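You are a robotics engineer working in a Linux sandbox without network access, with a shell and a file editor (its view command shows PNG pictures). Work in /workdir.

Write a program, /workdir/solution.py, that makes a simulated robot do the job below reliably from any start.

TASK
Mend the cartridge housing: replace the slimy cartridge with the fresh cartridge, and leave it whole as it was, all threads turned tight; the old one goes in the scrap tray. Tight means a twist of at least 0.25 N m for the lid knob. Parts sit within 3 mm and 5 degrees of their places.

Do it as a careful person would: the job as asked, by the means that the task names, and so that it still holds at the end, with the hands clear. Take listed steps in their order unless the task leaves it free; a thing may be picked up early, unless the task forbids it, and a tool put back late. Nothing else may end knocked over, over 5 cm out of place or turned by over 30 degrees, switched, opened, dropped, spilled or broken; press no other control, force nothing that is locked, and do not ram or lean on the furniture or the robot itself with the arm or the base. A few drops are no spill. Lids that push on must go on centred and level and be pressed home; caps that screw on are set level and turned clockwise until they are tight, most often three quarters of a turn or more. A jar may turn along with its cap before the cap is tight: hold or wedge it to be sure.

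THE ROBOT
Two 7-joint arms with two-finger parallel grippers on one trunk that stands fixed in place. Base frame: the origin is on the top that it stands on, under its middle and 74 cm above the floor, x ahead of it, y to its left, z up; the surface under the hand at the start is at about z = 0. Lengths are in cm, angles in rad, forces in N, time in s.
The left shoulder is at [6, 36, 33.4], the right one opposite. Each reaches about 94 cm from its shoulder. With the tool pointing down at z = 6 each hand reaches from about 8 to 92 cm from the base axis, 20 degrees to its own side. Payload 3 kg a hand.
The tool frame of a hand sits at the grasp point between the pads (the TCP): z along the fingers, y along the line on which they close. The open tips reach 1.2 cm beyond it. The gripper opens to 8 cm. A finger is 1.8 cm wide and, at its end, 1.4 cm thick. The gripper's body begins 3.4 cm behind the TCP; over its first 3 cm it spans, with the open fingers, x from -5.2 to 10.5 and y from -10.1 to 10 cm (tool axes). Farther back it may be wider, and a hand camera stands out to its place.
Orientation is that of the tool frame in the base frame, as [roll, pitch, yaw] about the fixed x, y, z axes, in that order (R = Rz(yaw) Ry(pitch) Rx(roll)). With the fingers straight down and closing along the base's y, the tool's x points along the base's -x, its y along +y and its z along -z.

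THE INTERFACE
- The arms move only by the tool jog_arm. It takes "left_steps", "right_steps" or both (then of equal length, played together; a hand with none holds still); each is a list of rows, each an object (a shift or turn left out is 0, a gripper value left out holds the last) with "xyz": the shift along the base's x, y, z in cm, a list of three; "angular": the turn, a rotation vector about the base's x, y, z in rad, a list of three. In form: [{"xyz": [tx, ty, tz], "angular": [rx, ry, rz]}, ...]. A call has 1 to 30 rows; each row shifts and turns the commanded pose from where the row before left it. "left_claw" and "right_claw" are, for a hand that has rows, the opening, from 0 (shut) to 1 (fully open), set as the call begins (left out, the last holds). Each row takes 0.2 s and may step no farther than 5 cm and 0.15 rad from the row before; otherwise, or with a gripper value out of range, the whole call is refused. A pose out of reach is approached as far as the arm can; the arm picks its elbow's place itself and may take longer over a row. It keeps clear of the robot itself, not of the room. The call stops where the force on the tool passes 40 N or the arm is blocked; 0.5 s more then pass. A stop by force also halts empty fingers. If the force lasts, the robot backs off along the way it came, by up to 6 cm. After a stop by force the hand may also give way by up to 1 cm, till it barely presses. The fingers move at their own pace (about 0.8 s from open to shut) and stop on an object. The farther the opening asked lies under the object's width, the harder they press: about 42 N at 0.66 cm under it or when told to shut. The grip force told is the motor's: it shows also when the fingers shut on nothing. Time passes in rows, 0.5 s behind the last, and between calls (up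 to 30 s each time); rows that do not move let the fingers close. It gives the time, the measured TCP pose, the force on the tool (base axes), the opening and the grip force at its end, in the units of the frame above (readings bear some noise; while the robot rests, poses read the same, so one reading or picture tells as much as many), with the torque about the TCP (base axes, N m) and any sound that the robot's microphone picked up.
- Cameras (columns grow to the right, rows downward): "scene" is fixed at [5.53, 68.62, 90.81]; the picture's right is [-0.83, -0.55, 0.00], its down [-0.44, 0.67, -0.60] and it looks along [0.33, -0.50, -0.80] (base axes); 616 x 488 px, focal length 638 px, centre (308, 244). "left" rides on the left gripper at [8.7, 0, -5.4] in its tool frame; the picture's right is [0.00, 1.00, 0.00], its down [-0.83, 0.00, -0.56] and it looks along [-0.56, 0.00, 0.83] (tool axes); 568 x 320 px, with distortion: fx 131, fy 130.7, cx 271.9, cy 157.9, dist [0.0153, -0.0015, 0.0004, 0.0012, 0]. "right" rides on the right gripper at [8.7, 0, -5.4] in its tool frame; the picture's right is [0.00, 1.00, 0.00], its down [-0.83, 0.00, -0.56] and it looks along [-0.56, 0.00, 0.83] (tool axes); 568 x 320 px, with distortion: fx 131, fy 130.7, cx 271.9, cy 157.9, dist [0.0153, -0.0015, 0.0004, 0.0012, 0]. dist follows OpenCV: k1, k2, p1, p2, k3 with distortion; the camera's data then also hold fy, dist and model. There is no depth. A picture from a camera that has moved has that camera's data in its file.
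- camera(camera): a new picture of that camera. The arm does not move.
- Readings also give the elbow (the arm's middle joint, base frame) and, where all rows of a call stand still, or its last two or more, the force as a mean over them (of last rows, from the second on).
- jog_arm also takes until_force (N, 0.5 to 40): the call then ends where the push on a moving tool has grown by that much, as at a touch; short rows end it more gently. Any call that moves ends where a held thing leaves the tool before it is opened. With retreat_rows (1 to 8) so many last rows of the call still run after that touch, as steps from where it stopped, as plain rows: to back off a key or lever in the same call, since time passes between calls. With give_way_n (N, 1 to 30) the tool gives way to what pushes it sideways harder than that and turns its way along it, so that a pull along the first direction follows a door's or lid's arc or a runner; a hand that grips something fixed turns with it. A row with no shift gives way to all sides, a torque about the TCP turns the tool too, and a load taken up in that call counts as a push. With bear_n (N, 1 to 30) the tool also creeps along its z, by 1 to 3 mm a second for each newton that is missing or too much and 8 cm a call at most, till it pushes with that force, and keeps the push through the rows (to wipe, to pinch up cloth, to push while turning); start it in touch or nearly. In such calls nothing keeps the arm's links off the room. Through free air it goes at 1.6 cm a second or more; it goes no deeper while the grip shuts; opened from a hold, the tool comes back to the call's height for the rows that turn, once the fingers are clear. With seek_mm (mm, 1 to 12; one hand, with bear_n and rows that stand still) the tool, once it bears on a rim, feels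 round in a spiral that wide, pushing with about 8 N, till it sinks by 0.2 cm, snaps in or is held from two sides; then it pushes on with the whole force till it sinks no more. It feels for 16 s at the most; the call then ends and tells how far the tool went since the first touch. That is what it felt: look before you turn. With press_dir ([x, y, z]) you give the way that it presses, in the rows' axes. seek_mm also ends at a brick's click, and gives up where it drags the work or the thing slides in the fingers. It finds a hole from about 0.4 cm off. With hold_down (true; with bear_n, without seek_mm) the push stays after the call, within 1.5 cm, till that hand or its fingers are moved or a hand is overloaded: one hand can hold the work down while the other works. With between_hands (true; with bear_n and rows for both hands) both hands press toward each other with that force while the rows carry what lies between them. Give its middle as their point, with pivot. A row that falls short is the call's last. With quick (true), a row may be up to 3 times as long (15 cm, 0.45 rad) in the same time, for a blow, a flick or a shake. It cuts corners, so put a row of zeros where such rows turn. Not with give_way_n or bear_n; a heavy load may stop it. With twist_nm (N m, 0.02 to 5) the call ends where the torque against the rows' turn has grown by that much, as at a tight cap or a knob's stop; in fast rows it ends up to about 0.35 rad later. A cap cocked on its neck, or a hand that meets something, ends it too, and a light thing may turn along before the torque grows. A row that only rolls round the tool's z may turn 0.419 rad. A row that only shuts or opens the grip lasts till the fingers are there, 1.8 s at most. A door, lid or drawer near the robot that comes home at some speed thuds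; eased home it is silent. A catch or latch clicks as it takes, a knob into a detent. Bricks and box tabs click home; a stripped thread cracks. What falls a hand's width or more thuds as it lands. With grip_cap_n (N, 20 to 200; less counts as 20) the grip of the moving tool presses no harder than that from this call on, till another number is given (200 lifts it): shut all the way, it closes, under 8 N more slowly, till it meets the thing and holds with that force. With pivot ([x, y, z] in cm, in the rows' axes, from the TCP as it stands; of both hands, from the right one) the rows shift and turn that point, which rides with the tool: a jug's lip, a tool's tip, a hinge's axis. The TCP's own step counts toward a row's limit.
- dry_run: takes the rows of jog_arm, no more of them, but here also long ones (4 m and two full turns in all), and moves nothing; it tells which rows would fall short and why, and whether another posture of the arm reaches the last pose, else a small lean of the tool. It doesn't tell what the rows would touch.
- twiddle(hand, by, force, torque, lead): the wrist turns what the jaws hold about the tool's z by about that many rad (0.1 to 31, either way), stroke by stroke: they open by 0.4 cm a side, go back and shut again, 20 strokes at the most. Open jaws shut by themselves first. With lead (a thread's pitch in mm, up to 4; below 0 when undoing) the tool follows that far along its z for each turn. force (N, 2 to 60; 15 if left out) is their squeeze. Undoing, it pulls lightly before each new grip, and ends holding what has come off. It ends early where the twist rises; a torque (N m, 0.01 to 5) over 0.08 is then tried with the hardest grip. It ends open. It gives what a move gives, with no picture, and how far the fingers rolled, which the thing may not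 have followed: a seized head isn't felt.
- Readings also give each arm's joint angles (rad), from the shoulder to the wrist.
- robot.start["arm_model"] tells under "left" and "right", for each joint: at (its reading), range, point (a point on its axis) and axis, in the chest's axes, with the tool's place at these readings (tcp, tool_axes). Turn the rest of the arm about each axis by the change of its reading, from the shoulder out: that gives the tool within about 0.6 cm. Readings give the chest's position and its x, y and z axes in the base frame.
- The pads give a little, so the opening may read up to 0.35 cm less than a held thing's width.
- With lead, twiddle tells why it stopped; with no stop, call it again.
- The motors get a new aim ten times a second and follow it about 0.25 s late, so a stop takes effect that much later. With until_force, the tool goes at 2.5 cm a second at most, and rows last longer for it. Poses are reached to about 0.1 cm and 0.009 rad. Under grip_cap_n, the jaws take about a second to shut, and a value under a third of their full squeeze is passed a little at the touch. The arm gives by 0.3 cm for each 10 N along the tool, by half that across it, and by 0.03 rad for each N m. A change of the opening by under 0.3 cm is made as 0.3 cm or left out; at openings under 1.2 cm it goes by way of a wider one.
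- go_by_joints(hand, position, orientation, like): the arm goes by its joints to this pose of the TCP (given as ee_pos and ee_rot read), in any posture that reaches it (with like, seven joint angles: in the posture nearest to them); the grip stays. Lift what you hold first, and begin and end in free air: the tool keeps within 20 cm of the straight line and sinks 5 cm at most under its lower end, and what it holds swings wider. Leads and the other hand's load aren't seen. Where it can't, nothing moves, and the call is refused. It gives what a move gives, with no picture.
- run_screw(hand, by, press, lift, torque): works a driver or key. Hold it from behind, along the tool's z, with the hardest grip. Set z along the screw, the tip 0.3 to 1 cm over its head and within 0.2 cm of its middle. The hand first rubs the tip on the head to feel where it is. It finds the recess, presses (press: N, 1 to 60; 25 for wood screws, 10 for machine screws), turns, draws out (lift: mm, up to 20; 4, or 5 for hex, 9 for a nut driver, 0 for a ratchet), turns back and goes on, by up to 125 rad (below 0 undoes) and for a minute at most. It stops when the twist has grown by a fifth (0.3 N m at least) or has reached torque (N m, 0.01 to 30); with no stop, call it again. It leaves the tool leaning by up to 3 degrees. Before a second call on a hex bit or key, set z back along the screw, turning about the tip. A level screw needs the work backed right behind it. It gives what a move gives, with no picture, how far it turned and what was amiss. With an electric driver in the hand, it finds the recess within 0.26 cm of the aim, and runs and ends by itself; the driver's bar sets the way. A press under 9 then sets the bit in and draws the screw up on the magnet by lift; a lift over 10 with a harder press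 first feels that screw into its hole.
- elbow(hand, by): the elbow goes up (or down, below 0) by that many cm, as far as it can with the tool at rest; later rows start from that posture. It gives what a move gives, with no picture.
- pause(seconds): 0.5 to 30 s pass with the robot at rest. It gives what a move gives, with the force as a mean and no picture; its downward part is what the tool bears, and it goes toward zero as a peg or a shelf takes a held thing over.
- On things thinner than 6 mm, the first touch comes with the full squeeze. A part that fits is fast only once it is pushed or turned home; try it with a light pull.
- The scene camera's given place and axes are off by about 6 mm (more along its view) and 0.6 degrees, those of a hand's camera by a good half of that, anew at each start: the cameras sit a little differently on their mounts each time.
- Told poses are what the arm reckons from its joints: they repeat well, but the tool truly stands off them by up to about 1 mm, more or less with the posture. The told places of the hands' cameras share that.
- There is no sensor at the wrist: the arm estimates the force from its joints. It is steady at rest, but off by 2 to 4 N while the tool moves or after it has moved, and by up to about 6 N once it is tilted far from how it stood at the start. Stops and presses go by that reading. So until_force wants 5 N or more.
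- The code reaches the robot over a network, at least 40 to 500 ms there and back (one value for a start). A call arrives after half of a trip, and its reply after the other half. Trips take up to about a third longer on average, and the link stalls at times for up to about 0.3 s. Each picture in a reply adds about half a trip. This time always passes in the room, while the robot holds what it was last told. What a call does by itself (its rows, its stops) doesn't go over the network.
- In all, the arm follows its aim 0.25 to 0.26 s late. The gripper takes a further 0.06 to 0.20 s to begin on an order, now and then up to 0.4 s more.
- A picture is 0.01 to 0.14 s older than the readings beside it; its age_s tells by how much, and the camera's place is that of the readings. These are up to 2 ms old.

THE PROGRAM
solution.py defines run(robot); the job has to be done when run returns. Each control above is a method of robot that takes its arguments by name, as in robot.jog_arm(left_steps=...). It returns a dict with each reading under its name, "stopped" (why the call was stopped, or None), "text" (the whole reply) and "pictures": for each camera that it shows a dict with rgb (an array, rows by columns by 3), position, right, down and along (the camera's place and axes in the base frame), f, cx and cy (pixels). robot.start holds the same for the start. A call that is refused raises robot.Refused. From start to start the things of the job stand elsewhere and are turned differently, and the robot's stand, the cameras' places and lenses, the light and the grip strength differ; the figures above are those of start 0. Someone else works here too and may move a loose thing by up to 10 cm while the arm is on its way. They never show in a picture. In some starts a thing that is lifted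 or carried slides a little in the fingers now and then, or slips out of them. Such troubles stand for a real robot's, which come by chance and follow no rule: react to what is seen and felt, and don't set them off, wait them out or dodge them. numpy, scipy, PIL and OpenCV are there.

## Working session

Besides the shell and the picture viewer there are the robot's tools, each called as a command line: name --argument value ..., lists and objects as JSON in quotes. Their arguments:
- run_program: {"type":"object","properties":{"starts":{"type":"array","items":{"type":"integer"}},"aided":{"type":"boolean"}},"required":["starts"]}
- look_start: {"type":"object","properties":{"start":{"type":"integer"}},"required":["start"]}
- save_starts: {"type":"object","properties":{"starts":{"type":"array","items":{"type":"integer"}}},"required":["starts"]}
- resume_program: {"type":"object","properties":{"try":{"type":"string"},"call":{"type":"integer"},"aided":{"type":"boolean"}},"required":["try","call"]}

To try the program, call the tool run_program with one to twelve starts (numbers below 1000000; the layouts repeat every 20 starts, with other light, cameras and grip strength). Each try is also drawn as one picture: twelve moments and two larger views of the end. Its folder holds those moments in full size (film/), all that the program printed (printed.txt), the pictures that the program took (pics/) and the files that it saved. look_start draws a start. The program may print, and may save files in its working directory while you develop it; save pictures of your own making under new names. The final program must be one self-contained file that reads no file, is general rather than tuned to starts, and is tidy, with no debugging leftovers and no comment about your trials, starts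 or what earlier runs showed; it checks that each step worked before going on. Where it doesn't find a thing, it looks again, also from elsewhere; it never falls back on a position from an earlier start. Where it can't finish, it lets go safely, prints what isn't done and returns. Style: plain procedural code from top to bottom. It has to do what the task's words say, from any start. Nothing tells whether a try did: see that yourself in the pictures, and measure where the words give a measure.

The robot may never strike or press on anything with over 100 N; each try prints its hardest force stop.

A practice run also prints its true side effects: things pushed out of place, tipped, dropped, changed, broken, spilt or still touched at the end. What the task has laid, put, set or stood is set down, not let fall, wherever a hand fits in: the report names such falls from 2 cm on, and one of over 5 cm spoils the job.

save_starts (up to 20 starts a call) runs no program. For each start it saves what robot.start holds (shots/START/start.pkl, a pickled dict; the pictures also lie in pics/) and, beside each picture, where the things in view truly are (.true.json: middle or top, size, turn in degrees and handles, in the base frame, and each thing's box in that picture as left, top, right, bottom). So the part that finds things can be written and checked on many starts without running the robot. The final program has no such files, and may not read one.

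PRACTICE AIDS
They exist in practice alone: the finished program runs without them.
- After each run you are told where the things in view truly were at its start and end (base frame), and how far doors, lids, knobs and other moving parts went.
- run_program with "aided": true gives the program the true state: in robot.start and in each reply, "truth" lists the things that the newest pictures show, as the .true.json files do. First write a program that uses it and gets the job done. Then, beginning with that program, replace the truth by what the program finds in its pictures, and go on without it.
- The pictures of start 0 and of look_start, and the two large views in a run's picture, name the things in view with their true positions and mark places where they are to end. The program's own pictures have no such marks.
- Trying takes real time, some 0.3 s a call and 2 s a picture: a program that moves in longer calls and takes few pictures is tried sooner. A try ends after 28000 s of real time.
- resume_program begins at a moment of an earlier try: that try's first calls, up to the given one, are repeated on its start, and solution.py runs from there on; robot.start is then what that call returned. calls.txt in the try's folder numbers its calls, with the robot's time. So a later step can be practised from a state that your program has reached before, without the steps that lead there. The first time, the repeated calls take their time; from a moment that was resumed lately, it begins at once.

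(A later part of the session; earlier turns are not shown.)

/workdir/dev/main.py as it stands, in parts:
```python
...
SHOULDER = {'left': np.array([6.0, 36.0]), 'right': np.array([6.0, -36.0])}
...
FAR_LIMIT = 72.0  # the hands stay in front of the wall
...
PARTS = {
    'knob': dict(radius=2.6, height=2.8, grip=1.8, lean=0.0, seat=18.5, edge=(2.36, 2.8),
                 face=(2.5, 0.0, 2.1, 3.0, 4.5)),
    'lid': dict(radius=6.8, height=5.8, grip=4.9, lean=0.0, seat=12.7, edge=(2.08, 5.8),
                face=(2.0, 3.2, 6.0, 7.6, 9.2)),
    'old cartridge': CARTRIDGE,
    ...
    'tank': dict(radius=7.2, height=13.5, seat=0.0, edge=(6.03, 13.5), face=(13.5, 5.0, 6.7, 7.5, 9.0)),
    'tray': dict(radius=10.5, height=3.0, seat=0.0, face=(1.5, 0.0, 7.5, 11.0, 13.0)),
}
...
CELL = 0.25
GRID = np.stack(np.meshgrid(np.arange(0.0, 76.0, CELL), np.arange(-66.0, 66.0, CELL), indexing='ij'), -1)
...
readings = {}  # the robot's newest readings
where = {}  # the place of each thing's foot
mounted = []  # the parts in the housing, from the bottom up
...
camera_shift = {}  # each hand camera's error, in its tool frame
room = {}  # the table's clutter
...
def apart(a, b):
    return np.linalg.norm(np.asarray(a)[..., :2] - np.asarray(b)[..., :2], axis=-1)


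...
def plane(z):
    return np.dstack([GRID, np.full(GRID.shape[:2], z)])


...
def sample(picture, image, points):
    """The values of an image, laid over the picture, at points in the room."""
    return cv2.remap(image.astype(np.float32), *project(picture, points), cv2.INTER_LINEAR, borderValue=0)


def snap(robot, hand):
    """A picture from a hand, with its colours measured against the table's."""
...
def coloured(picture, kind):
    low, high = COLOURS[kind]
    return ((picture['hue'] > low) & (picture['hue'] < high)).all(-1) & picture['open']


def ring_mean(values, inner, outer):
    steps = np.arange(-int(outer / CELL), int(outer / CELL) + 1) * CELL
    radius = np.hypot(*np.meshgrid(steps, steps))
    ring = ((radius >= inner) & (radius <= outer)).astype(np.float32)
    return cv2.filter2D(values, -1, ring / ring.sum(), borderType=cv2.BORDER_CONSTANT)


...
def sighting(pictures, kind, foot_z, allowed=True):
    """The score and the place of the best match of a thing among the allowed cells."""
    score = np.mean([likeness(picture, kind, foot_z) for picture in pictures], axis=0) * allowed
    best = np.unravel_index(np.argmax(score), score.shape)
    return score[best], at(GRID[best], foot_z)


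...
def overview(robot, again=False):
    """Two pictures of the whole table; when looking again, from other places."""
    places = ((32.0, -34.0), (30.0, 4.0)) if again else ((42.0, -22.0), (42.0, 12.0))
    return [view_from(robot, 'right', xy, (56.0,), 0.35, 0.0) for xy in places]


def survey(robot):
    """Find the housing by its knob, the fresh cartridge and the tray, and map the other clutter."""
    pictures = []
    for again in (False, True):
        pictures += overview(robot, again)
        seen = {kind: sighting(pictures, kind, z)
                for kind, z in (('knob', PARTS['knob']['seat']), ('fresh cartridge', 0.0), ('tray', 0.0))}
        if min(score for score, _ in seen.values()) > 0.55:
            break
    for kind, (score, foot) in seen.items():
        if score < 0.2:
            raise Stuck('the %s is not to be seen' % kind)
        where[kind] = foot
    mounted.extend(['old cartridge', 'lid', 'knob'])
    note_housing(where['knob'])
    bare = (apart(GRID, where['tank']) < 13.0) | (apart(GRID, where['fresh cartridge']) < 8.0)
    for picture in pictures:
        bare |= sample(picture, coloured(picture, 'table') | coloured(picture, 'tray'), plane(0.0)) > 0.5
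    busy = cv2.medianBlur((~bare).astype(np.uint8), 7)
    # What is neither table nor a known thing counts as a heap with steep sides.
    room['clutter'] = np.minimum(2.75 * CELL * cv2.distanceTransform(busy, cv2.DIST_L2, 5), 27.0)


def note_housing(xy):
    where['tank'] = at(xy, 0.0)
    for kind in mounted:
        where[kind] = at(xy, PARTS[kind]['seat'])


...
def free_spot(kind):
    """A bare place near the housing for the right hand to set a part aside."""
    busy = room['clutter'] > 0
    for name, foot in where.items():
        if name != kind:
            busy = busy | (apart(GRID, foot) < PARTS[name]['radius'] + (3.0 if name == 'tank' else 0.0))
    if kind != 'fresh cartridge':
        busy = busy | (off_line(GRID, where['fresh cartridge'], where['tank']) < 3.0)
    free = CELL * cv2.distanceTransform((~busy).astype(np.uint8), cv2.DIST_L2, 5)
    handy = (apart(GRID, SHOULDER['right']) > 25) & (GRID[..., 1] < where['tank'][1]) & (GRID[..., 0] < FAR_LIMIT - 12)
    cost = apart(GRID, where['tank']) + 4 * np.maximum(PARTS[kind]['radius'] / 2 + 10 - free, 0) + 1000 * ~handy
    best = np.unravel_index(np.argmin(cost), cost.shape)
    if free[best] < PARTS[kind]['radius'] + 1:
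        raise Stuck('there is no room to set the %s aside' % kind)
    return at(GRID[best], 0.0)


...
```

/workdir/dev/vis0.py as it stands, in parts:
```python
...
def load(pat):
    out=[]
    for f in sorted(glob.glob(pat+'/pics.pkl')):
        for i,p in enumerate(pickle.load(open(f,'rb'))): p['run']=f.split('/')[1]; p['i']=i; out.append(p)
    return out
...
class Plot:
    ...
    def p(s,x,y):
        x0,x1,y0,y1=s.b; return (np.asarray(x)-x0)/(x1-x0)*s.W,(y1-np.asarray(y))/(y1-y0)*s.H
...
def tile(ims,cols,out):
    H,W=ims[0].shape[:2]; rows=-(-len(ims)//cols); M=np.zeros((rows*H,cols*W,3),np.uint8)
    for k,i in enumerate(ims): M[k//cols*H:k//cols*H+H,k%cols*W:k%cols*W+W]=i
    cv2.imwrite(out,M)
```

```bash
cd /workdir; cut -c1-230 runs/019_start0/log.txt | head -120; echo; cut -c1-230 runs/019_start3/log.txt | tail -50 | uniq | head -30
```

```text
   0.0 > survey 
   3.0  best_way  right  None 0.00 -> (([57.69, -0.9, 40.88],0.00,-0.00),([48.32, -22.0, 47.94],0.00,0.35),([48.32, -22.0, 47.94],0.00,0.35)) 
   6.0  snap 0 right [42.0, -21.96, 56.03] 0.00
   6.0   unreachable ([48.11, 13.64, 47.94],0.26,0.35)
   6.0  best_way  right  None 0.00 -> (([48.28, -22.03, 48.0],0.00,0.35),([48.32, 12.0, 47.94],0.00,0.35),([48.32, 12.0, 47.94],0.00,0.35)) 
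  10.0  snap 1 right [41.97, 12.12, 55.89] -0.00
  10.0 survey -> None 
  10.0 > set_aside  knob
  10.0  > find  knob None
  10.0   > calibrate  right
  10.0    best_way  right  None -0.09 -> (([48.28, 12.02, 47.86],-0.00,0.35),([37.68, 10.53, 26.22],0.26,0.71),([37.68, 10.53, 26.22],0.26,0.71)) 
  13.3    snap 2 right [34.72, 9.88, 36.01] 0.26
  13.3    best_guess (pic) knob 13.00 -> (1.00,[35.0, 10.0, 18.5]) 
  13.3    measure pic knob [35.0, 10.0, 18.5] -> ([34.88, 10.07, 18.98],0.00) 
  13.3    best_way  right  None 1.01 -> (([37.66, 10.57, 26.26],0.26,0.71),([36.4, 12.69, 26.22],1.05,0.71),([36.4, 12.69, 26.22],1.05,0.71)) 
  16.7    snap 3 right [34.95, 10.2, 35.97] 1.04
  16.7    best_guess (pic) knob 13.00 -> (1.00,[35.0, 10.0, 18.5]) 
  16.7    measure pic knob [35.0, 10.0, 18.5] -> ([34.96, 10.01, 18.95],-0.00) 
  16.7    best_way  right  None 2.11 -> (([36.47, 12.78, 26.18],1.04,0.71),([33.45, 12.63, 26.22],2.09,0.71),([33.45, 12.63, 26.22],2.09,0.71)) 
  20.5    snap 4 right [34.9, 10.1, 35.91] 2.10
  20.5    best_guess (pic) knob 13.00 -> (1.00,[35.0, 10.0, 18.5]) 
  20.5    measure pic knob [35.0, 10.0, 18.5] -> ([35.06, 10.02, 18.95],0.00) 
  20.5   calibrate -> None [-0.39, 0.01, 0.28]
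  20.5   best_way  right  None 2.10 -> (([33.41, 12.63, 26.13],2.10,0.72),([33.48, 12.73, 26.22],2.09,0.71),([33.48, 12.73, 26.22],2.09,0.71)) 
  22.4   snap 5 right [34.9, 10.25, 35.55] 2.10
  22.4   best_guess (pic) knob 25.00 -> (1.00,[35.0, 10.0, 18.5]) 
  22.4   measure pic knob [35.0, 10.0, 18.5] -> ([34.99, 10.11, 18.49],-0.00) 
  22.4  find -> True where [34.99, 10.11, 18.5] err [-0.01, 0.11, 0.0] tilt 0
  22.4  free_spot knob -> [13.75, 10.0, 0.0] 
  22.4  > shift  right knob [13.75, 10.0, 0.0]
  22.4   > pick  right knob
  22.4    best_way  right  knob 1.01 -> (([33.49, 12.68, 26.22],2.10,0.72),([34.99, 10.11, 24.3],0.52,0.00),([34.99, 10.11, 20.3],0.52,0.00),([34.99, 10.11, 42.3],0.52,0.00)) 
  30.5    feel_down  right ([34.99, 10.11, 20.3],0.52,0.00) -> True at ([34.93, 10.16, 20.25],0.52,0.00) gap 7.0 F [-0.9, 1.1, 1.2]  
 157.9    undo_knob  right -> None at ([35.0, 10.01, 21.24],4.93,0.01) gap 4.34 F [-0.2, 2.3, 0.9]  
 157.9   pick -> True at ([35.0, 10.01, 21.24],4.93,0.01) gap 4.34 F [-0.2, 2.3, 0.9]  
 157.9   > set_down  right knob [13.75, 10.0, 0.0]
 157.9    best_way  right  knob 4.93 -> (([35.0, 10.01, 23.3],4.93,0.01),([13.75, 10.0, 23.3],3.89,0.00),([13.75, 10.0, 1.8],3.89,0.00)) 
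 170.3     feel_down  right ([13.75, 10.0, 3.8],3.89,0.00) -> True at ([13.84, 10.0, 3.68],3.89,0.00) gap 4.34 F [0.0, 0.3, 0.4]  
 173.0      move  right (([13.75, 10.0, 1.2],3.89,0.00)) 0.25 -> False at ([13.75, 10.07, 1.63],3.88,0.00) gap 4.34 F [-0.5, 0.6, 0.9] stopped in row 11 (right hand): the force on the tool changed by as much as was asked; the comm
 174.3      move  right (([13.75, 10.0, 1.2],3.89,0.00)) 0.25 -> False at ([13.75, 10.07, 1.63],3.88,0.00) gap 4.34 F [-0.9, 1.4, 1.3] stopped in row 3 (right hand): the force on the tool changed by as much as was asked; the comma
 174.3     feel_down  right ([13.75, 10.0, 1.2],3.89,0.00) 0.25 -> False at ([13.75, 10.07, 1.63],3.88,0.00) gap 4.34 F [-0.9, 1.4, 1.3] stopped in row 3 (right hand): the force on the tool changed by as much as was asked; the com
 174.3    lower  right ([13.75, 10.0, 1.8],3.89,0.00) -> -0.17 at ([13.75, 10.07, 1.63],3.88,0.00) gap 4.34 F [-0.9, 1.4, 1.3] stopped in row 3 (right hand): the force on the tool changed by as much as was asked; the commanded pos
 174.3   set_down -> True at ([13.75, 10.07, 1.63],3.88,0.00) gap 4.34 F [-0.9, 1.4, 1.3] stopped in row 3 (right hand): the force on the tool changed by as much as was asked; the commanded pose now l 
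 177.5  shift -> True 
 177.5  > find  knob None
 177.5    unreachable ([11.13, 8.49, 10.02],3.67,0.71)
 177.5    unreachable ([11.61, 7.86, 10.02],3.93,0.71)
 177.5    unreachable ([10.82, 9.22, 10.02],3.40,0.71)
 177.5    unreachable ([10.72, 10.0, 10.02],3.14,0.71)
 177.5    unreachable ([10.82, 10.78, 10.02],2.88,0.71)
 177.5   best_way  right  None 3.88 -> (([13.77, 10.07, 17.0],3.88,0.00),([12.24, 7.38, 17.0],4.19,0.71),([12.24, 7.38, 10.02],4.19,0.71)) 
 185.4   feel_down  right ([12.24, 7.38, 10.02],4.19,0.71) -> True at ([12.28, 7.4, 10.02],4.19,0.72) gap 7.94 F [2.0, 2.1, -1.8]  
 185.4   snap 6 right [13.76, 9.98, 19.35] 4.19
 185.4   best_guess (pic) knob 25.00 -> (1.00,[13.75, 10.25, 0.0]) 
 185.4   measure pic knob [13.75, 10.25, 0.0] -> ([13.72, 10.17, -0.11],0.22) 
 185.4  find -> True where [13.72, 10.17, 0.0] err [0.02, 0.07, 0.0] tilt 0
 185.4 set_aside -> None 
 185.4 > set_aside  lid
 185.4  > find  lid None
 185.4   best_way  right  None 4.19 -> (([12.28, 7.4, 22.7],4.19,0.72),([32.06, 9.33, 26.22],3.40,0.71),([32.06, 9.33, 26.22],3.40,0.71)) 
 189.5   snap 7 right [34.81, 10.11, 35.59] 3.41
 189.5   best_guess (pic) lid 25.00 -> (1.00,[35.25, 10.0, 12.7]) 
 189.5   measure pic lid [35.25, 10.0, 12.7] -> ([35.01, 10.11, 12.72],0.17) 
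 189.5  find -> True where [35.01, 10.11, 12.7] err [0.01, 0.11, 0.0] tilt 0
 189.5  free_spot lid -> [53.5, -4.5, 0.0] 
 189.5  > shift  right lid [53.5, -4.5, 0.0]
 189.5   > pick  right lid
 189.5    best_way  right  lid 1.01 -> (([32.07, 9.28, 26.24],3.41,0.72),([35.01, 10.11, 22.7],1.05,0.00),([35.01, 10.11, 17.6],1.05,0.00),([35.01, 10.11, 39.6],1.05,0.00)) 
 199.1    feel_down  right ([35.01, 10.11, 17.6],1.05,0.00) -> True at ([35.02, 10.14, 17.58],1.05,-0.00) gap 6.95 F [1.7, 0.3, 0.8]  
 202.2   pick -> True at ([35.0, 10.13, 17.62],1.05,0.00) gap 4.38 F [0.6, 0.5, 0.7]  
 202.2   > set_down  right lid [53.5, -4.5, 0.0]
 202.2    best_way  right  lid 1.05 -> (([35.0, 10.13, 26.4],1.05,0.00),([53.5, -4.5, 26.4],1.05,0.00),([53.5, -4.5, 4.9],1.05,0.00)) 
 214.5     feel_down  right ([53.5, -4.5, 6.9],1.05,0.00) -> True at ([53.45, -4.52, 6.77],1.05,0.00) gap 4.38 F [0.6, 1.6, -1.3]  
 217.2      move  right (([53.5, -4.5, 4.3],1.05,0.00)) 0.25 -> False at ([53.48, -4.49, 4.9],1.05,0.00) gap 4.38 F [0.7, 2.8, 1.3] stopped in row 10 (right hand): the force on the tool changed by as much as was asked; the command
 218.4      move  right (([53.5, -4.5, 4.3],1.05,0.00)) 0.25 -> False at ([53.52, -4.48, 4.9],1.05,0.00) gap 4.38 F [0.0, 1.8, 0.9] stopped in row 3 (right hand): the force on the tool changed by as much as was asked; the commande
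 218.4     feel_down  right ([53.5, -4.5, 4.3],1.05,0.00) 0.25 -> False at ([53.52, -4.48, 4.9],1.05,0.00) gap 4.38 F [0.0, 1.8, 0.9] stopped in row 3 (right hand): the force on the tool changed by as much as was asked; the comman
 218.4    lower  right ([53.5, -4.5, 4.9],1.05,0.00) -> 0.00 at ([53.52, -4.48, 4.9],1.05,0.00) gap 4.38 F [0.0, 1.8, 0.9] stopped in row 3 (right hand): the force on the tool changed by as much as was asked; the commanded pose no
 218.4   set_down -> True at ([53.52, -4.48, 4.9],1.05,0.00) gap 4.38 F [0.0, 1.8, 0.9] stopped in row 3 (right hand): the force on the tool changed by as much as was asked; the commanded pose now l 
 221.9  shift -> True 
 221.9  > find  lid None
 221.9   best_way  right  None 1.05 -> (([53.45, -4.52, 17.0],1.05,-0.00),([55.01, -1.88, 17.0],1.05,0.71),([55.01, -1.88, 13.02],1.05,0.71)) 
 227.8   feel_down  right ([55.01, -1.88, 13.02],1.05,0.71) -> True at ([54.99, -1.88, 13.01],1.04,0.72) gap 7.98 F [-1.5, -0.2, 2.1]  
 227.8   snap 8 right [53.5, -4.32, 22.35] 1.04
 227.8   best_guess (pic) lid 25.00 -> (1.00,[53.5, -4.25, 0.0]) 
 227.8   measure pic lid [53.5, -4.25, 0.0] -> ([53.38, -4.57, -0.05],0.41) 
 227.8  find -> True where [53.38, -4.57, 0.0] err [-0.02, 0.03, 0.0] tilt 0
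 227.8 set_aside -> None 
 227.8 > scrap  old cartridge
 227.8  > find  tray None
 227.8   > calibrate  left
 234.4    best_way  left  None -1.83 -> (([28.0, 62.0, 45.02],0.00,-0.00),([34.23, 7.19, 26.22],-1.83,0.71),([34.23, 7.19, 26.22],-1.83,0.71)) 
 239.5    snap 9 left [35.08, 10.0, 35.99] -1.84
 239.5    best_guess (pic) tank 13.00 -> (0.95,[34.75, 10.0, 0.0]) 
 239.5    measure pic tank [34.75, 10.0, 0.0] -> ([34.76, 10.0, 1.02],0.07) 
 239.5    best_way  left  None -0.74 -> (([34.28, 7.04, 26.26],-1.84,0.71),([36.9, 7.86, 26.22],-0.79,0.71),([36.9, 7.86, 26.22],-0.79,0.71)) 
 243.3    snap 10 left [34.83, 10.05, 36.0] -0.79
 243.3    best_guess (pic) tank 13.00 -> (0.93,[35.0, 9.75, 0.0]) 
 243.3    measure pic tank [35.0, 9.75, 0.0] -> ([34.95, 9.77, 1.0],-0.10) 
 243.3    best_way  left  None 0.36 -> (([36.94, 7.86, 26.3],-0.79,0.71),([37.98, 9.77, 26.22],0.00,0.71),([37.98, 9.77, 26.22],0.00,0.71)) 
 246.6    snap 11 left [34.97, 9.75, 35.93] 0.00
 246.6    best_guess (pic) tank 13.00 -> (0.92,[35.0, 9.75, 0.0]) 
 246.6    measure pic tank [35.0, 9.75, 0.0] -> ([35.16, 9.76, 1.0],0.40) 
 246.6   calibrate -> None [-0.58, 0.26, 0.83]
 246.6   best_way  left  None 0.00 -> (([37.93, 9.81, 26.2],0.00,0.72),([41.03, 37.5, 26.22],0.00,0.71),([41.03, 37.5, 26.22],0.00,0.71)) 
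 250.0   snap 12 left [37.97, 37.81, 34.97] -0.00
 250.0   best_guess (pic) tray 25.00 -> (1.00,[38.25, 38.0, 0.0]) 
 250.0   measure pic tray [38.25, 38.0, 0.0] -> ([37.81, 37.75, 0.0],0.00) 
 250.0  find -> True where [37.81, 37.75, 0.0] err [0.11, 0.05, 0.0] tilt 0
 250.0  > find  old cartridge left
 250.0   best_way  left  None -0.00 -> (([41.09, 37.52, 26.26],-0.00,0.71),([38.07, 10.03, 26.22],0.00,0.71),([38.07, 10.03, 26.22],0.00,0.71)) 
 253.4   snap 13 left [34.86, 10.24, 34.85] 0.00
 253.4   best_guess (pic) old cartridge 25.00 -> (1.00,[35.25, 10.0, 2.0]) 
 253.4   measure pic old cartridge [35.25, 10.0, 2.0] -> ([35.02, 10.04, 2.06],-0.28) 
 253.4  find -> True where [35.02, 10.04, 2.0] err [0.02, 0.04, 0.0] tilt 0
 253.4  > shift  left old cartridge [37.81, 37.75, 0.4]
 253.4   > pick  left old cartridge
 253.4    best_way  left  old cartridge 0.00 -> (([37.99, 9.93, 26.15],0.00,0.71),([35.52, 10.04, 22.7],0.00,0.71),([35.52, 10.04, 14.15],0.00,0.71),([35.52, 10.04, 36.15],0.00,0.71)) 
 259.9    feel_down  left ([35.52, 10.04, 14.15],0.00,0.71) -> True at ([35.54, 10.11, 14.16],-0.01,0.71) gap 6.4 F [2.8, 0.1, -1.0]  
 263.0   pick -> True at ([35.11, 10.03, 14.17],0.00,0.72) gap 4.14 F [2.9, 1.5, -0.8]  
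 263.0   > set_down  left old cartridge [37.81, 37.75, 0.4]

 202.7   pick -> True at ([24.89, 4.96, 17.62],1.05,-0.01) gap 4.38 F [-1.3, -1.7, 5.8]  
 202.7   > set_down  right lid [12.25, -11.75, 0.0]
 202.7     unreachable ([12.25, -11.75, 4.9],1.05,0.00)
 202.7     unreachable ([12.25, -11.75, 4.9],1.31,0.00)
 202.7     unreachable ([12.25, -11.75, 4.9],0.78,0.00)
 202.7     unreachable ([12.25, -11.75, 4.9],1.57,0.00)
 202.7     unreachable ([12.25, -11.75, 4.9],0.52,0.00)
 202.7     unreachable ([12.25, -11.75, 4.9],1.83,0.00)
 202.7     unreachable ([12.25, -11.75, 4.9],2.09,0.00)
 202.7     unreachable ([12.25, -11.75, 4.9],0.26,0.00)
 202.7     unreachable ([12.25, -11.75, 4.9],2.35,0.00)
 202.7     unreachable ([12.25, -11.75, 4.9],2.62,0.00)
 202.7     unreachable ([12.25, -11.75, 4.9],2.88,0.00)
 202.7     unreachable ([12.25, -11.75, 4.9],3.14,0.00)
 202.7     unreachable ([12.25, -11.75, 4.9],3.40,0.00)
 202.7     unreachable ([12.25, -11.75, 4.9],-0.00,0.00)
 202.7     unreachable ([12.25, -11.75, 4.9],3.66,0.00)
 202.7     unreachable ([12.25, -11.75, 4.9],-0.26,0.00)
 202.7     unreachable ([12.25, -11.75, 4.9],3.93,0.00)
 202.7     unreachable ([12.25, -11.75, 4.9],4.19,0.00)
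 202.7     unreachable ([12.25, -11.75, 4.9],4.45,0.00)
 202.7     unreachable ([12.25, -11.75, 4.9],4.71,0.00)
 202.7    best_way  right  lid 1.05 -> None 
 202.7   set_down -> False at ([24.89, 4.96, 17.62],1.05,-0.01) gap 4.38 F [-1.3, -1.7, 5.8]  
 202.7   free_spot lid -> [12.25, -11.75, 0.0] 
 202.7   > set_down  right lid [12.25, -11.75, 0.0]
 202.7     unreachable ([12.25, -11.75, 4.9],1.05,0.00)
 202.7     unreachable ([12.25, -11.75, 4.9],1.31,0.00)
 202.7     unreachable ([12.25, -11.75, 4.9],0.78,0.00)
 202.7     unreachable ([12.25, -11.75, 4.9],1.57,0.00)
```

```bash
cd /workdir; python - <<'E'
s=open('dev/main.py').read()
s=s.replace("face=(1.5, 0.0, 7.5, 11.0, 13.0)","face=(3.0, 6.0, 7.8, 11.0, 13.0)")
s=s.replace("""    handy = (apart(GRID, SHOULDER['right']) > 25) & (GRID[..., 1] < where['tank'][1]) & (GRID[..., 0] < FAR_LIMIT - 12)
""","""    handy = (GRID[..., 0] > 30) & (GRID[..., 0] < FAR_LIMIT - 14) & (GRID[..., 1] < where['tank'][1] - 5)
""")
s=s.replace("((42.0, -22.0), (42.0, 12.0))","((42.0, -24.0), (40.0, 8.0))").replace("(56.0,), 0.35","(54.0,), 0.35")
open('dev/main.py','w').write(s)
E
cat dev/main.py dev/wrap.py > solution.py
python - <<'E'
import pickle,cv2,numpy as np,sys
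sys.path.insert(0,'dev'); from vis0 import tile
ims=[]
for r in (0,3,7,10):
    s=pickle.load(open('runs/019_start%d/state.pkl'%r,'rb')); c=s['room']['clutter']
    P=pickle.load(open('runs/019_start%d/pics.pkl'%r,'rb'))
    im=cv2.applyColorMap((c*9).astype(np.uint8),cv2.COLORMAP_JET)[::-1,::-1]
    ims+=[cv2.resize(im,(568,320)),P[0]['pic']['rgb'][...,::-1],P[1]['pic']['rgb'][...,::-1]]
tile(ims,3,'pics/m.png')
E
```

```text
(no output)
```

View /workdir/pics/m.png

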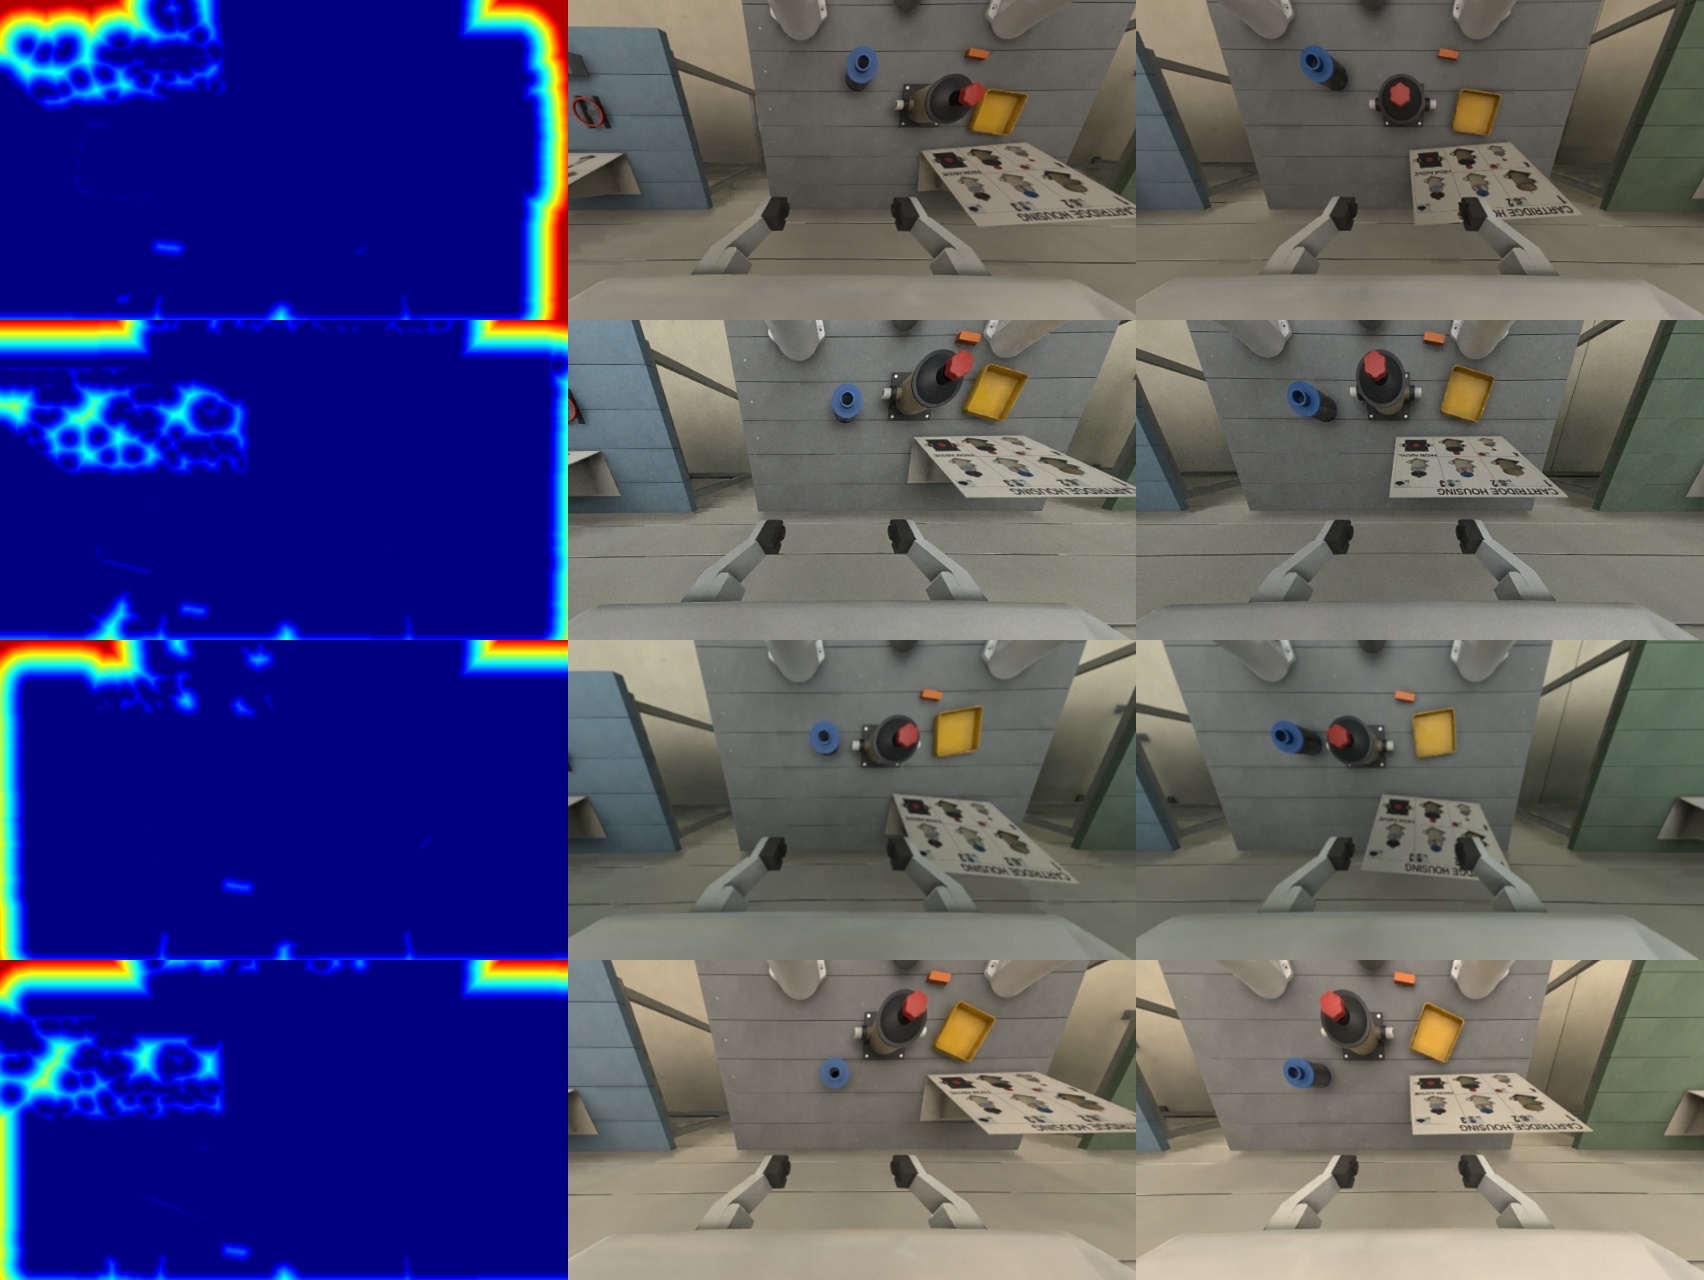

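```bash
cd /workdir; python - <<'E'
s=open('dev/main.py').read()
a=s.index("    bare = (apart(GRID, where['tank']) < 13.0)"); b=s.index("def note_housing")
s=s[:a]+"""    busy = np.min([clutter_in(picture) for picture in pictures], axis=0)
    # What is neither table nor a known thing counts as a heap with steep sides.
    busy = cv2.dilate(busy, disc(2.0))
    room['clutter'] = np.minimum(2.75 * CELL * cv2.distanceTransform(busy, cv2.DIST_L2, 5), 27.0)


def clutter_in(picture):
    \"\"\"The cells where a picture shows neither bare table nor a known thing; small gaps are closed.\"\"\"
    odd = sample(picture, picture['open'] & ~coloured(picture, 'table') & ~coloured(picture, 'tray'), plane(0.0)) > 0.5
    eye = picture['position']
    for kind, radius, top in (('tank', 13.0, 6.0), ('tank', 8.0, 21.0), ('fresh cartridge', 6.0, 12.5)):
        for scale in eye[2] / (eye[2] - np.linspace(0.0, top, 6)):
            odd &= apart(GRID, eye + (where[kind] - eye) * scale) > radius * scale
    odd = cv2.morphologyEx(cv2.medianBlur(odd.astype(np.uint8), 7), cv2.MORPH_CLOSE, disc(7.0))
    return odd | (sample(picture, picture['open'], plane(0.0)) < 0.5)


"""+s[b:]
s=s.replace("""def ring_mean(values, inner, outer):
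    steps = np.arange(-int(outer / CELL), int(outer / CELL) + 1) * CELL
    radius = np.hypot(*np.meshgrid(steps, steps))
    ring = ((radius >= inner) & (radius <= outer)).astype(np.float32)
""","""def disc(outer, inner=0.0):
    steps = np.arange(-int(outer / CELL), int(outer / CELL) + 1) * CELL
    radius = np.hypot(*np.meshgrid(steps, steps))
    return ((radius >= inner) & (radius <= outer)).astype(np.uint8)


def ring_mean(values, inner, outer):
    ring = disc(outer, inner).astype(np.float32)
""")
open('dev/main.py','w').write(s)
E
cat > dev/off.py <<'E'
# offline helpers: replay stored pictures through main.py's snap
import sys,pickle,glob,re,numpy as np,cv2
sys.path.insert(0,'/workdir/dev'); import main as M
from vis0 import tile,T
np.set_printoptions(suppress=True,linewidth=200,precision=2)
def pic(p):
    class R:
        def camera(s,camera): return {'pictures':{camera:p['pic']}}
    M.readings[p['hand']+'_ee_rot']=p['rot']; k=dict(M.camera_shift); M.camera_shift.clear()
    r=M.snap(R(),p['hand']); M.camera_shift.update(k); return r
def pics(run): return pickle.load(open(run+'/pics.pkl','rb'))
E
cat > /tmp/t6.py <<'E'
import sys; sys.path.insert(0,'dev'); from off import *
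import json
ims=[]
for run in sys.argv[1:]:
    P=pics(run); ps=[pic(p) for p in P[:2]]
    M.where.clear(); M.mounted.clear(); M.room.clear(); M.overview=lambda r,a=False: ps
    M.survey(None); c=M.room['clutter']
    sc=[round(float(M.sighting(ps,k,z)[0]),2) for k,z in (('knob',18.5),('fresh cartridge',0),('tray',0))]
    n=int(run.split('start')[1])%20; t=None
    for f in glob.glob('shots/%d/pics/*.true.json'%n):
        j=json.load(open(f)); j=j['things'] if isinstance(j,dict) else j
        for x in j:
            if x['name']=='leaflet': t=x
    im=cv2.applyColorMap((c*9).astype(np.uint8),cv2.COLORMAP_JET); under=-1
    if t:
        a=np.radians(t['yaw']); d=M.GRID-t['centre'][:2]; u=d@[np.cos(a),np.sin(a)]; v=d@[-np.sin(a),np.cos(a)]
        h=np.where(np.abs(u)<21,np.maximum(26.5*(1-np.abs(v)/9.65),0),0)
        cs,_=cv2.findContours((h>0).astype(np.uint8),0,2); cv2.drawContours(im,cs,-1,(255,255,255),1)
        under=(h-cv2.dilate(c,M.disc(4.0))).max()
    k=M.free_spot('knob'); M.where['knob']=k; l=M.free_spot('lid'); M.where['lid']=l
    for name,f in M.where.items(): cv2.circle(im,(int((f[1]+66)*4),int(f[0]*4)),int(M.PARTS[name]['radius']*4),(255,255,255),1)
    print(run,sc,'under %.1f'%under,k,l); ims.append(cv2.resize(im[::-1,::-1],None,fx=.75,fy=.75))
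tile(ims,4,'pics/m.png')
E
python /tmp/t6.py runs/019_*
```

```text
runs/019_start0 [0.98, 0.99, 0.8] under 9.8 [47.5 -7.5  0. ] [ 41.25 -22.25   0.  ]
runs/019_start10 [0.97, 1.0, 0.86] under 10.6 [ 47.   -10.25   0.  ] [ 30.25 -40.25   0.  ]
runs/019_start3 [0.98, 0.99, 0.81] under 9.0 [42.25 -8.5   0.  ] [ 46.25 -23.75   0.  ]
runs/019_start7 [0.96, 0.97, 0.88] under 18.0 [ 55.75 -10.75   0.  ] [ 51.75 -26.     0.  ]
```

View /workdir/pics/m.png

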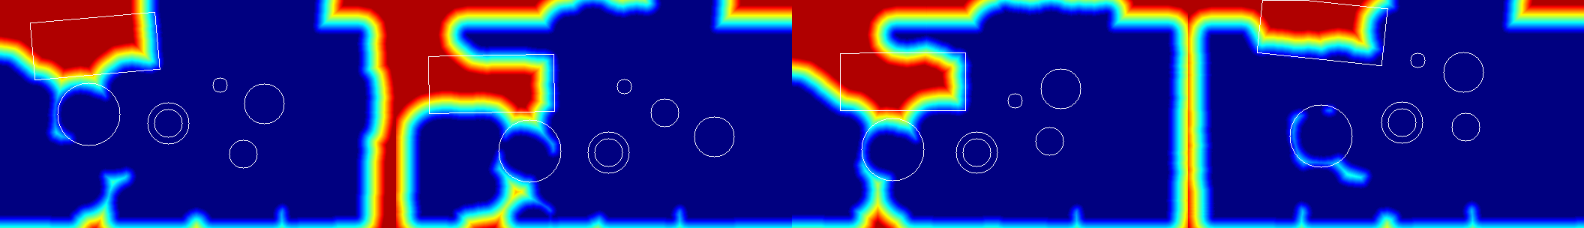

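```bash
cd /workdir; python - <<'E'
s=open('dev/main.py').read()
s=s.replace("picture['open'] & ~coloured(picture, 'table') & ~coloured(picture, 'tray'), plane(0.0))","picture['open'] & ~coloured(picture, 'table'), plane(0.0))")
s=s.replace("(('tank', 13.0, 6.0), ('tank', 8.0, 21.0), ('fresh cartridge', 6.0, 12.5))","(('tank', 13.0, 6.0), ('tank', 8.0, 21.0), ('fresh cartridge', 6.0, 12.5),\n                              ('tray', 11.0, 3.0))")
s=s.replace("2.75 * CELL","4.5 * CELL")
open('dev/main.py','w').write(s)
E
python /tmp/t6.py runs/019_*; cat dev/main.py dev/wrap.py > solution.py
```

```text
runs/019_start0 [0.98, 0.99, 0.8] under 0.0 [47.5 -7.5  0. ] [ 41.25 -22.25   0.  ]
runs/019_start10 [0.97, 1.0, 0.86] under 1.0 [ 47.   -10.25   0.  ] [ 30.25 -40.25   0.  ]
runs/019_start3 [0.98, 0.99, 0.81] under 0.0 [42.25 -8.5   0.  ] [ 46.25 -23.75   0.  ]
runs/019_start7 [0.96, 0.97, 0.88] under 12.8 [ 55.75 -10.75   0.  ] [ 51.75 -26.     0.  ]
```

run_program --starts '[0,1,2,3,7,8,10,11,13,15,16,17]' --aided true

```text
start 0: the program ran to its end; ended at 1643 s after 347 calls; force stops 0; side effects: none; picture: runs/020_start0/film.png
truly, at the start (base frame, cm): fresh cartridge middle [24.7, -15.4, 6.3], turned 170.0 degrees; housing lid middle [35.0, 10.0, 15.6], turned -90.0 degrees; lid knob middle [35.0, 10.0, 19.9], turned -90.0 degrees; scrap top [37.7, 37.7, 0.4], turned -98.0 degrees; leaflet middle [60.5, 34.2, 13.3], turned -85.0 degrees; scrap tray middle [37.7, 37.7, 1.5], turned -98.0 degrees; housing tank middle [35.0, 10.0, 9.9], turned -90.0 degrees
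truly, at the end (base frame, cm): housing lid middle [34.4, 9.8, 15.6], turned -99.0 degrees; lid knob middle [59.1, -10.6, 1.4], turned 60.0 degrees; slimy cartridge middle [37.9, 37.7, 6.7], turned -150.0 degrees; scrap top [37.7, 37.7, 0.4], turned -98.0 degrees
t364 set_down lid failed, holds False, at [42.57, -15.76, 26.31]
t1568 set_down knob failed, holds False, at [31.77, -2.94, 23.23]
Stopped: the knob does not go into its place. Not done: turn the knob tight.

start 1: the program ran to its end; ended at 199 s after 43 calls; force stops 0; side effects: none; picture: runs/020_start1/film.png
truly, at the start (base frame, cm): fresh cartridge middle [42.3, -32.7, 6.3], turned -35.0 degrees; housing lid middle [35.0, 0.0, 15.6], turned -90.0 degrees; lid knob middle [35.0, 0.0, 19.9], turned -90.0 degrees; scrap top [30.9, 29.1, 0.4], turned -72.0 degrees; leaflet middle [59.2, 17.7, 13.3], turned -84.0 degrees; scrap tray middle [30.9, 29.1, 1.5], turned -72.0 degrees
truly, at the end (base frame, cm): fresh cartridge middle [42.3, -32.7, 6.3], turned -35.0 degrees; housing lid middle [35.0, 0.0, 15.6], turned -90.0 degrees; lid knob middle [53.2, -16.1, 1.4], turned -173.0 degrees; scrap top [30.9, 29.1, 0.4], turned -72.0 degrees
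Stopped: there is no room to set the lid aside. Not done: take the lid off, scrap the old cartridge, put the fresh cartridge in, put the lid on, turn the knob tight.

start 2: the program ran to its end; ended at 580 s after 164 calls; force stops 0; side effects: none; picture: runs/020_start2/film.png
truly, at the start (base frame, cm): fresh cartridge middle [29.5, -30.2, 6.3], turned -85.0 degrees; housing lid middle [35.0, 0.0, 15.6], turned -90.0 degrees; lid knob middle [35.0, 0.0, 19.9], turned -90.0 degrees; scrap top [34.3, 28.6, 0.4], turned -71.0 degrees; leaflet middle [67.6, 23.0, 13.3], turned -84.0 degrees; housing tank middle [35.0, 0.0, 9.9], turned -90.0 degrees
truly, at the end (base frame, cm): fresh cartridge middle [35.0, -0.1, 8.3], turned -91.0 degrees; housing lid middle [35.1, -0.2, 15.6], turned -93.0 degrees; lid knob middle [35.0, -0.1, 19.9], turned -177.0 degrees; slimy cartridge middle [34.3, 28.6, 6.7], turned -90.0 degrees; scrap top [34.3, 28.6, 0.4], turned -71.0 degrees
Done: the fresh cartridge is in, the knob is tight and the old cartridge is in the tray.

start 3: the program ran to its end; ended at 939 s after 217 calls; force stops 0; side effects: none; picture: runs/020_start3/film.png
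truly, at the start (base frame, cm): fresh cartridge middle [28.9, -19.4, 6.3], turned -129.0 degrees; housing lid middle [25.0, 5.0, 15.6], turned -90.0 degrees; lid knob middle [25.0, 5.0, 19.9], turned -90.0 degrees; scrap top [24.9, 33.4, 0.4], turned -105.0 degrees; leaflet middle [48.6, 28.9, 13.3], turned -90.0 degrees
truly, at the end (base frame, cm): housing lid middle [24.4, 4.0, 15.6], turned -82.0 degrees; lid knob middle [24.4, 3.9, 19.9], turned -10.0 degrees; slimy cartridge middle [25.1, 33.3, 6.7], turned -135.0 degrees; scrap top [24.9, 33.4, 0.4], turned -105.0 degrees
Done: the fresh cartridge is in, the knob is tight and the old cartridge is in the tray.

start 7: the program ran to its end; ended at 616 s after 163 calls; force stops 0; side effects: none; picture: runs/020_start7/film.png
truly, at the start (base frame, cm): fresh cartridge middle [33.3, -26.4, 6.3], turned -5.0 degrees; housing lid middle [35.0, -5.0, 15.6], turned -90.0 degrees; lid knob middle [35.0, -5.0, 19.9], turned -90.0 degrees; scrap top [30.5, 22.1, 0.4], turned -82.0 degrees; leaflet middle [65.6, 21.1, 13.3], turned -96.0 degrees
truly, at the end (base frame, cm): fresh cartridge middle [34.9, -4.9, 8.3], turned -10.0 degrees; housing lid middle [34.8, -4.9, 15.6], turned 151.0 degrees; lid knob middle [34.9, -4.9, 19.9], turned 179.0 degrees; slimy cartridge middle [30.7, 22.0, 6.7], turned -90.0 degrees; scrap top [30.5, 22.1, 0.4], turned -82.0 degrees
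Done: the fresh cartridge is in, the knob is tight and the old cartridge is in the tray.

start 8: the program ran to its end; ended at 776 s after 234 calls; force stops 2, the hardest at 40 N; side effects: none; picture: runs/020_start8/film.png
truly, at the start (base frame, cm): fresh cartridge middle [17.7, -20.6, 6.3], turned -121.0 degrees; housing lid middle [30.0, 5.0, 15.6], turned -90.0 degrees; lid knob middle [30.0, 5.0, 19.9], turned -90.0 degrees; scrap top [26.0, 32.4, 0.4], turned -92.0 degrees; leaflet middle [49.8, 42.6, 13.3], turned -94.0 degrees; housing tank middle [30.0, 5.0, 9.9], turned -90.0 degrees
truly, at the end (base frame, cm): housing lid middle [29.5, 4.5, 15.6], turned -91.0 degrees; lid knob middle [29.5, 4.5, 19.9], turned 165.0 degrees; slimy cartridge middle [26.2, 32.4, 6.7], turned -119.0 degrees; scrap top [26.0, 32.4, 0.4], turned -92.0 degrees
t556 set_down knob failed, holds True, at [30.11, 4.96, 21.28]
Done: the fresh cartridge is in, the knob is tight and the old cartridge is in the tray.

start 10: the program ran to its end; ended at 569 s after 230 calls; force stops 3, the hardest at 40 N; side effects: none; picture: runs/020_start10/film.png
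truly, at the start (base frame, cm): fresh cartridge middle [38.6, -23.7, 6.3], turned 85.0 degrees; housing lid middle [25.0, -5.0, 15.6], turned -90.0 degrees; lid knob middle [25.0, -5.0, 19.9], turned -90.0 degrees; scrap top [24.7, 22.2, 0.4], turned -112.0 degrees; leaflet middle [47.9, 34.0, 13.3], turned -89.0 degrees
truly, at the end (base frame, cm): housing lid middle [24.9, -5.0, 15.6], turned -90.0 degrees; lid knob middle [45.3, -36.5, 1.4], turned -177.0 degrees; slimy cartridge middle [24.8, 22.2, 6.7], turned -105.0 degrees; scrap top [24.7, 22.2, 0.4], turned -112.0 degrees
t159 set_down knob failed, holds False, at [36.78, -7.72, 23.4]
t218 set_down lid failed, holds False, at [49.97, -9.9, 26.36]
Stopped: the knob does not go into its place. Not done: turn the knob tight.

start 11: the program ran to its end; ended at 663 s after 185 calls; force stops 0; side effects: none; picture: runs/020_start11/film.png
truly, at the start (base frame, cm): fresh cartridge middle [26.9, -27.2, 6.3], turned 101.0 degrees; housing lid middle [25.0, 0.0, 15.6], turned -90.0 degrees; lid knob middle [25.0, 0.0, 19.9], turned -90.0 degrees; scrap top [25.6, 30.0, 0.4], turned -119.0 degrees; leaflet middle [50.4, 23.3, 13.3], turned -92.0 degrees
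truly, at the end (base frame, cm): housing lid middle [24.9, 0.1, 15.6], turned -90.0 degrees; lid knob middle [25.0, 0.0, 19.9], turned -64.0 degrees; slimy cartridge middle [25.9, 29.9, 6.7], turned -120.0 degrees; scrap top [25.6, 30.0, 0.4], turned -119.0 degrees
Done: the fresh cartridge is in, the knob is tight and the old cartridge is in the tray.

start 13: the program ran to its end; ended at 567 s after 164 calls; force stops 0; side effects: none; picture: runs/020_start13/film.png
truly, at the start (base frame, cm): fresh cartridge middle [34.5, -23.4, 6.3], turned 20.0 degrees; housing lid middle [35.0, 5.0, 15.6], turned -90.0 degrees; lid knob middle [35.0, 5.0, 19.9], turned -90.0 degrees; scrap top [36.6, 29.5, 0.4], turned -85.0 degrees; leaflet middle [57.2, 44.1, 13.3], turned -93.0 degrees; housing tank middle [35.0, 5.0, 9.9], turned -90.0 degrees; scrap tray middle [36.6, 29.5, 1.5], turned -85.0 degrees
truly, at the end (base frame, cm): housing lid middle [34.8, 5.0, 15.6], turned -90.0 degrees; lid knob middle [34.9, 5.1, 19.9], turned -164.0 degrees; slimy cartridge middle [36.5, 29.5, 6.7], turned 165.0 degrees; scrap top [36.5, 29.5, 0.4], turned -85.0 degrees
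Done: the fresh cartridge is in, the knob is tight and the old cartridge is in the tray.

start 15: the program ran to its end; ended at 564 s after 168 calls; force stops 0; side effects: none; picture: runs/020_start15/film.png
truly, at the start (base frame, cm): fresh cartridge middle [20.0, -26.5, 6.3], turned -61.0 degrees; housing lid middle [30.0, 0.0, 15.6], turned -90.0 degrees; lid knob middle [30.0, 0.0, 19.9], turned -90.0 degrees; scrap top [25.0, 28.8, 0.4], turned -95.0 degrees; leaflet middle [57.1, 26.1, 13.3], turned -103.0 degrees
truly, at the end (base frame, cm): fresh cartridge middle [30.0, -0.2, 8.3], turned -61.0 degrees; housing lid middle [30.0, 0.0, 15.6], turned -91.0 degrees; lid knob middle [29.9, -0.1, 19.9], turned -170.0 degrees; slimy cartridge middle [25.3, 28.8, 6.7], turned -90.0 degrees; scrap top [25.0, 28.8, 0.4], turned -95.0 degrees
Done: the fresh cartridge is in, the knob is tight and the old cartridge is in the tray.

start 16: the program ran to its end; ended at 585 s after 179 calls; force stops 0; side effects: none; picture: runs/020_start16/film.png
truly, at the start (base frame, cm): housing lid middle [20.0, 0.0, 15.6], turned -90.0 degrees; lid knob middle [20.0, 0.0, 19.9], turned -90.0 degrees; scrap top [20.8, 29.6, 0.4], turned -89.0 degrees; leaflet middle [50.0, 22.5, 13.3], turned -96.0 degrees
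truly, at the end (base frame, cm): housing lid middle [19.8, -0.1, 15.6], turned -90.0 degrees; lid knob middle [19.9, 0.0, 19.9], turned -116.0 degrees; slimy cartridge middle [20.9, 29.5, 6.7], turned -93.0 degrees; scrap top [20.8, 29.6, 0.4], turned -89.0 degrees
t221 set_down lid failed, holds False, at [52.52, -13.25, 17.87]
t270 set_down old cartridge failed, holds False, at [20.0, -0.08, 25.06]
Done: the fresh cartridge is in, the knob is tight and the old cartridge is in the tray.

start 17: the program ran to its end; ended at 558 s after 162 calls; force stops 0; side effects: none; picture: runs/020_start17/film.png
truly, at the start (base frame, cm): fresh cartridge middle [29.0, -24.5, 6.3], turned -56.0 degrees; housing lid middle [35.0, 5.0, 15.6], turned -90.0 degrees; lid knob middle [35.0, 5.0, 19.9], turned -90.0 degrees; scrap top [33.8, 29.5, 0.4], turned -73.0 degrees; leaflet middle [60.7, 26.7, 13.3], turned -81.0 degrees
truly, at the end (base frame, cm): fresh cartridge middle [34.9, 5.0, 8.3], turned -55.0 degrees; housing lid middle [35.0, 4.9, 15.6], turned -89.0 degrees; lid knob middle [34.9, 5.0, 19.9], turned 16.0 degrees; slimy cartridge middle [33.9, 29.4, 6.7], turned -124.0 degrees; scrap top [33.8, 29.5, 0.4], turned -73.0 degrees
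t163 set_down knob failed, holds False, at [48.23, -12.01, 15.37]
Done: the fresh cartridge is in, the knob is tight and the old cartridge is in the tray.
```

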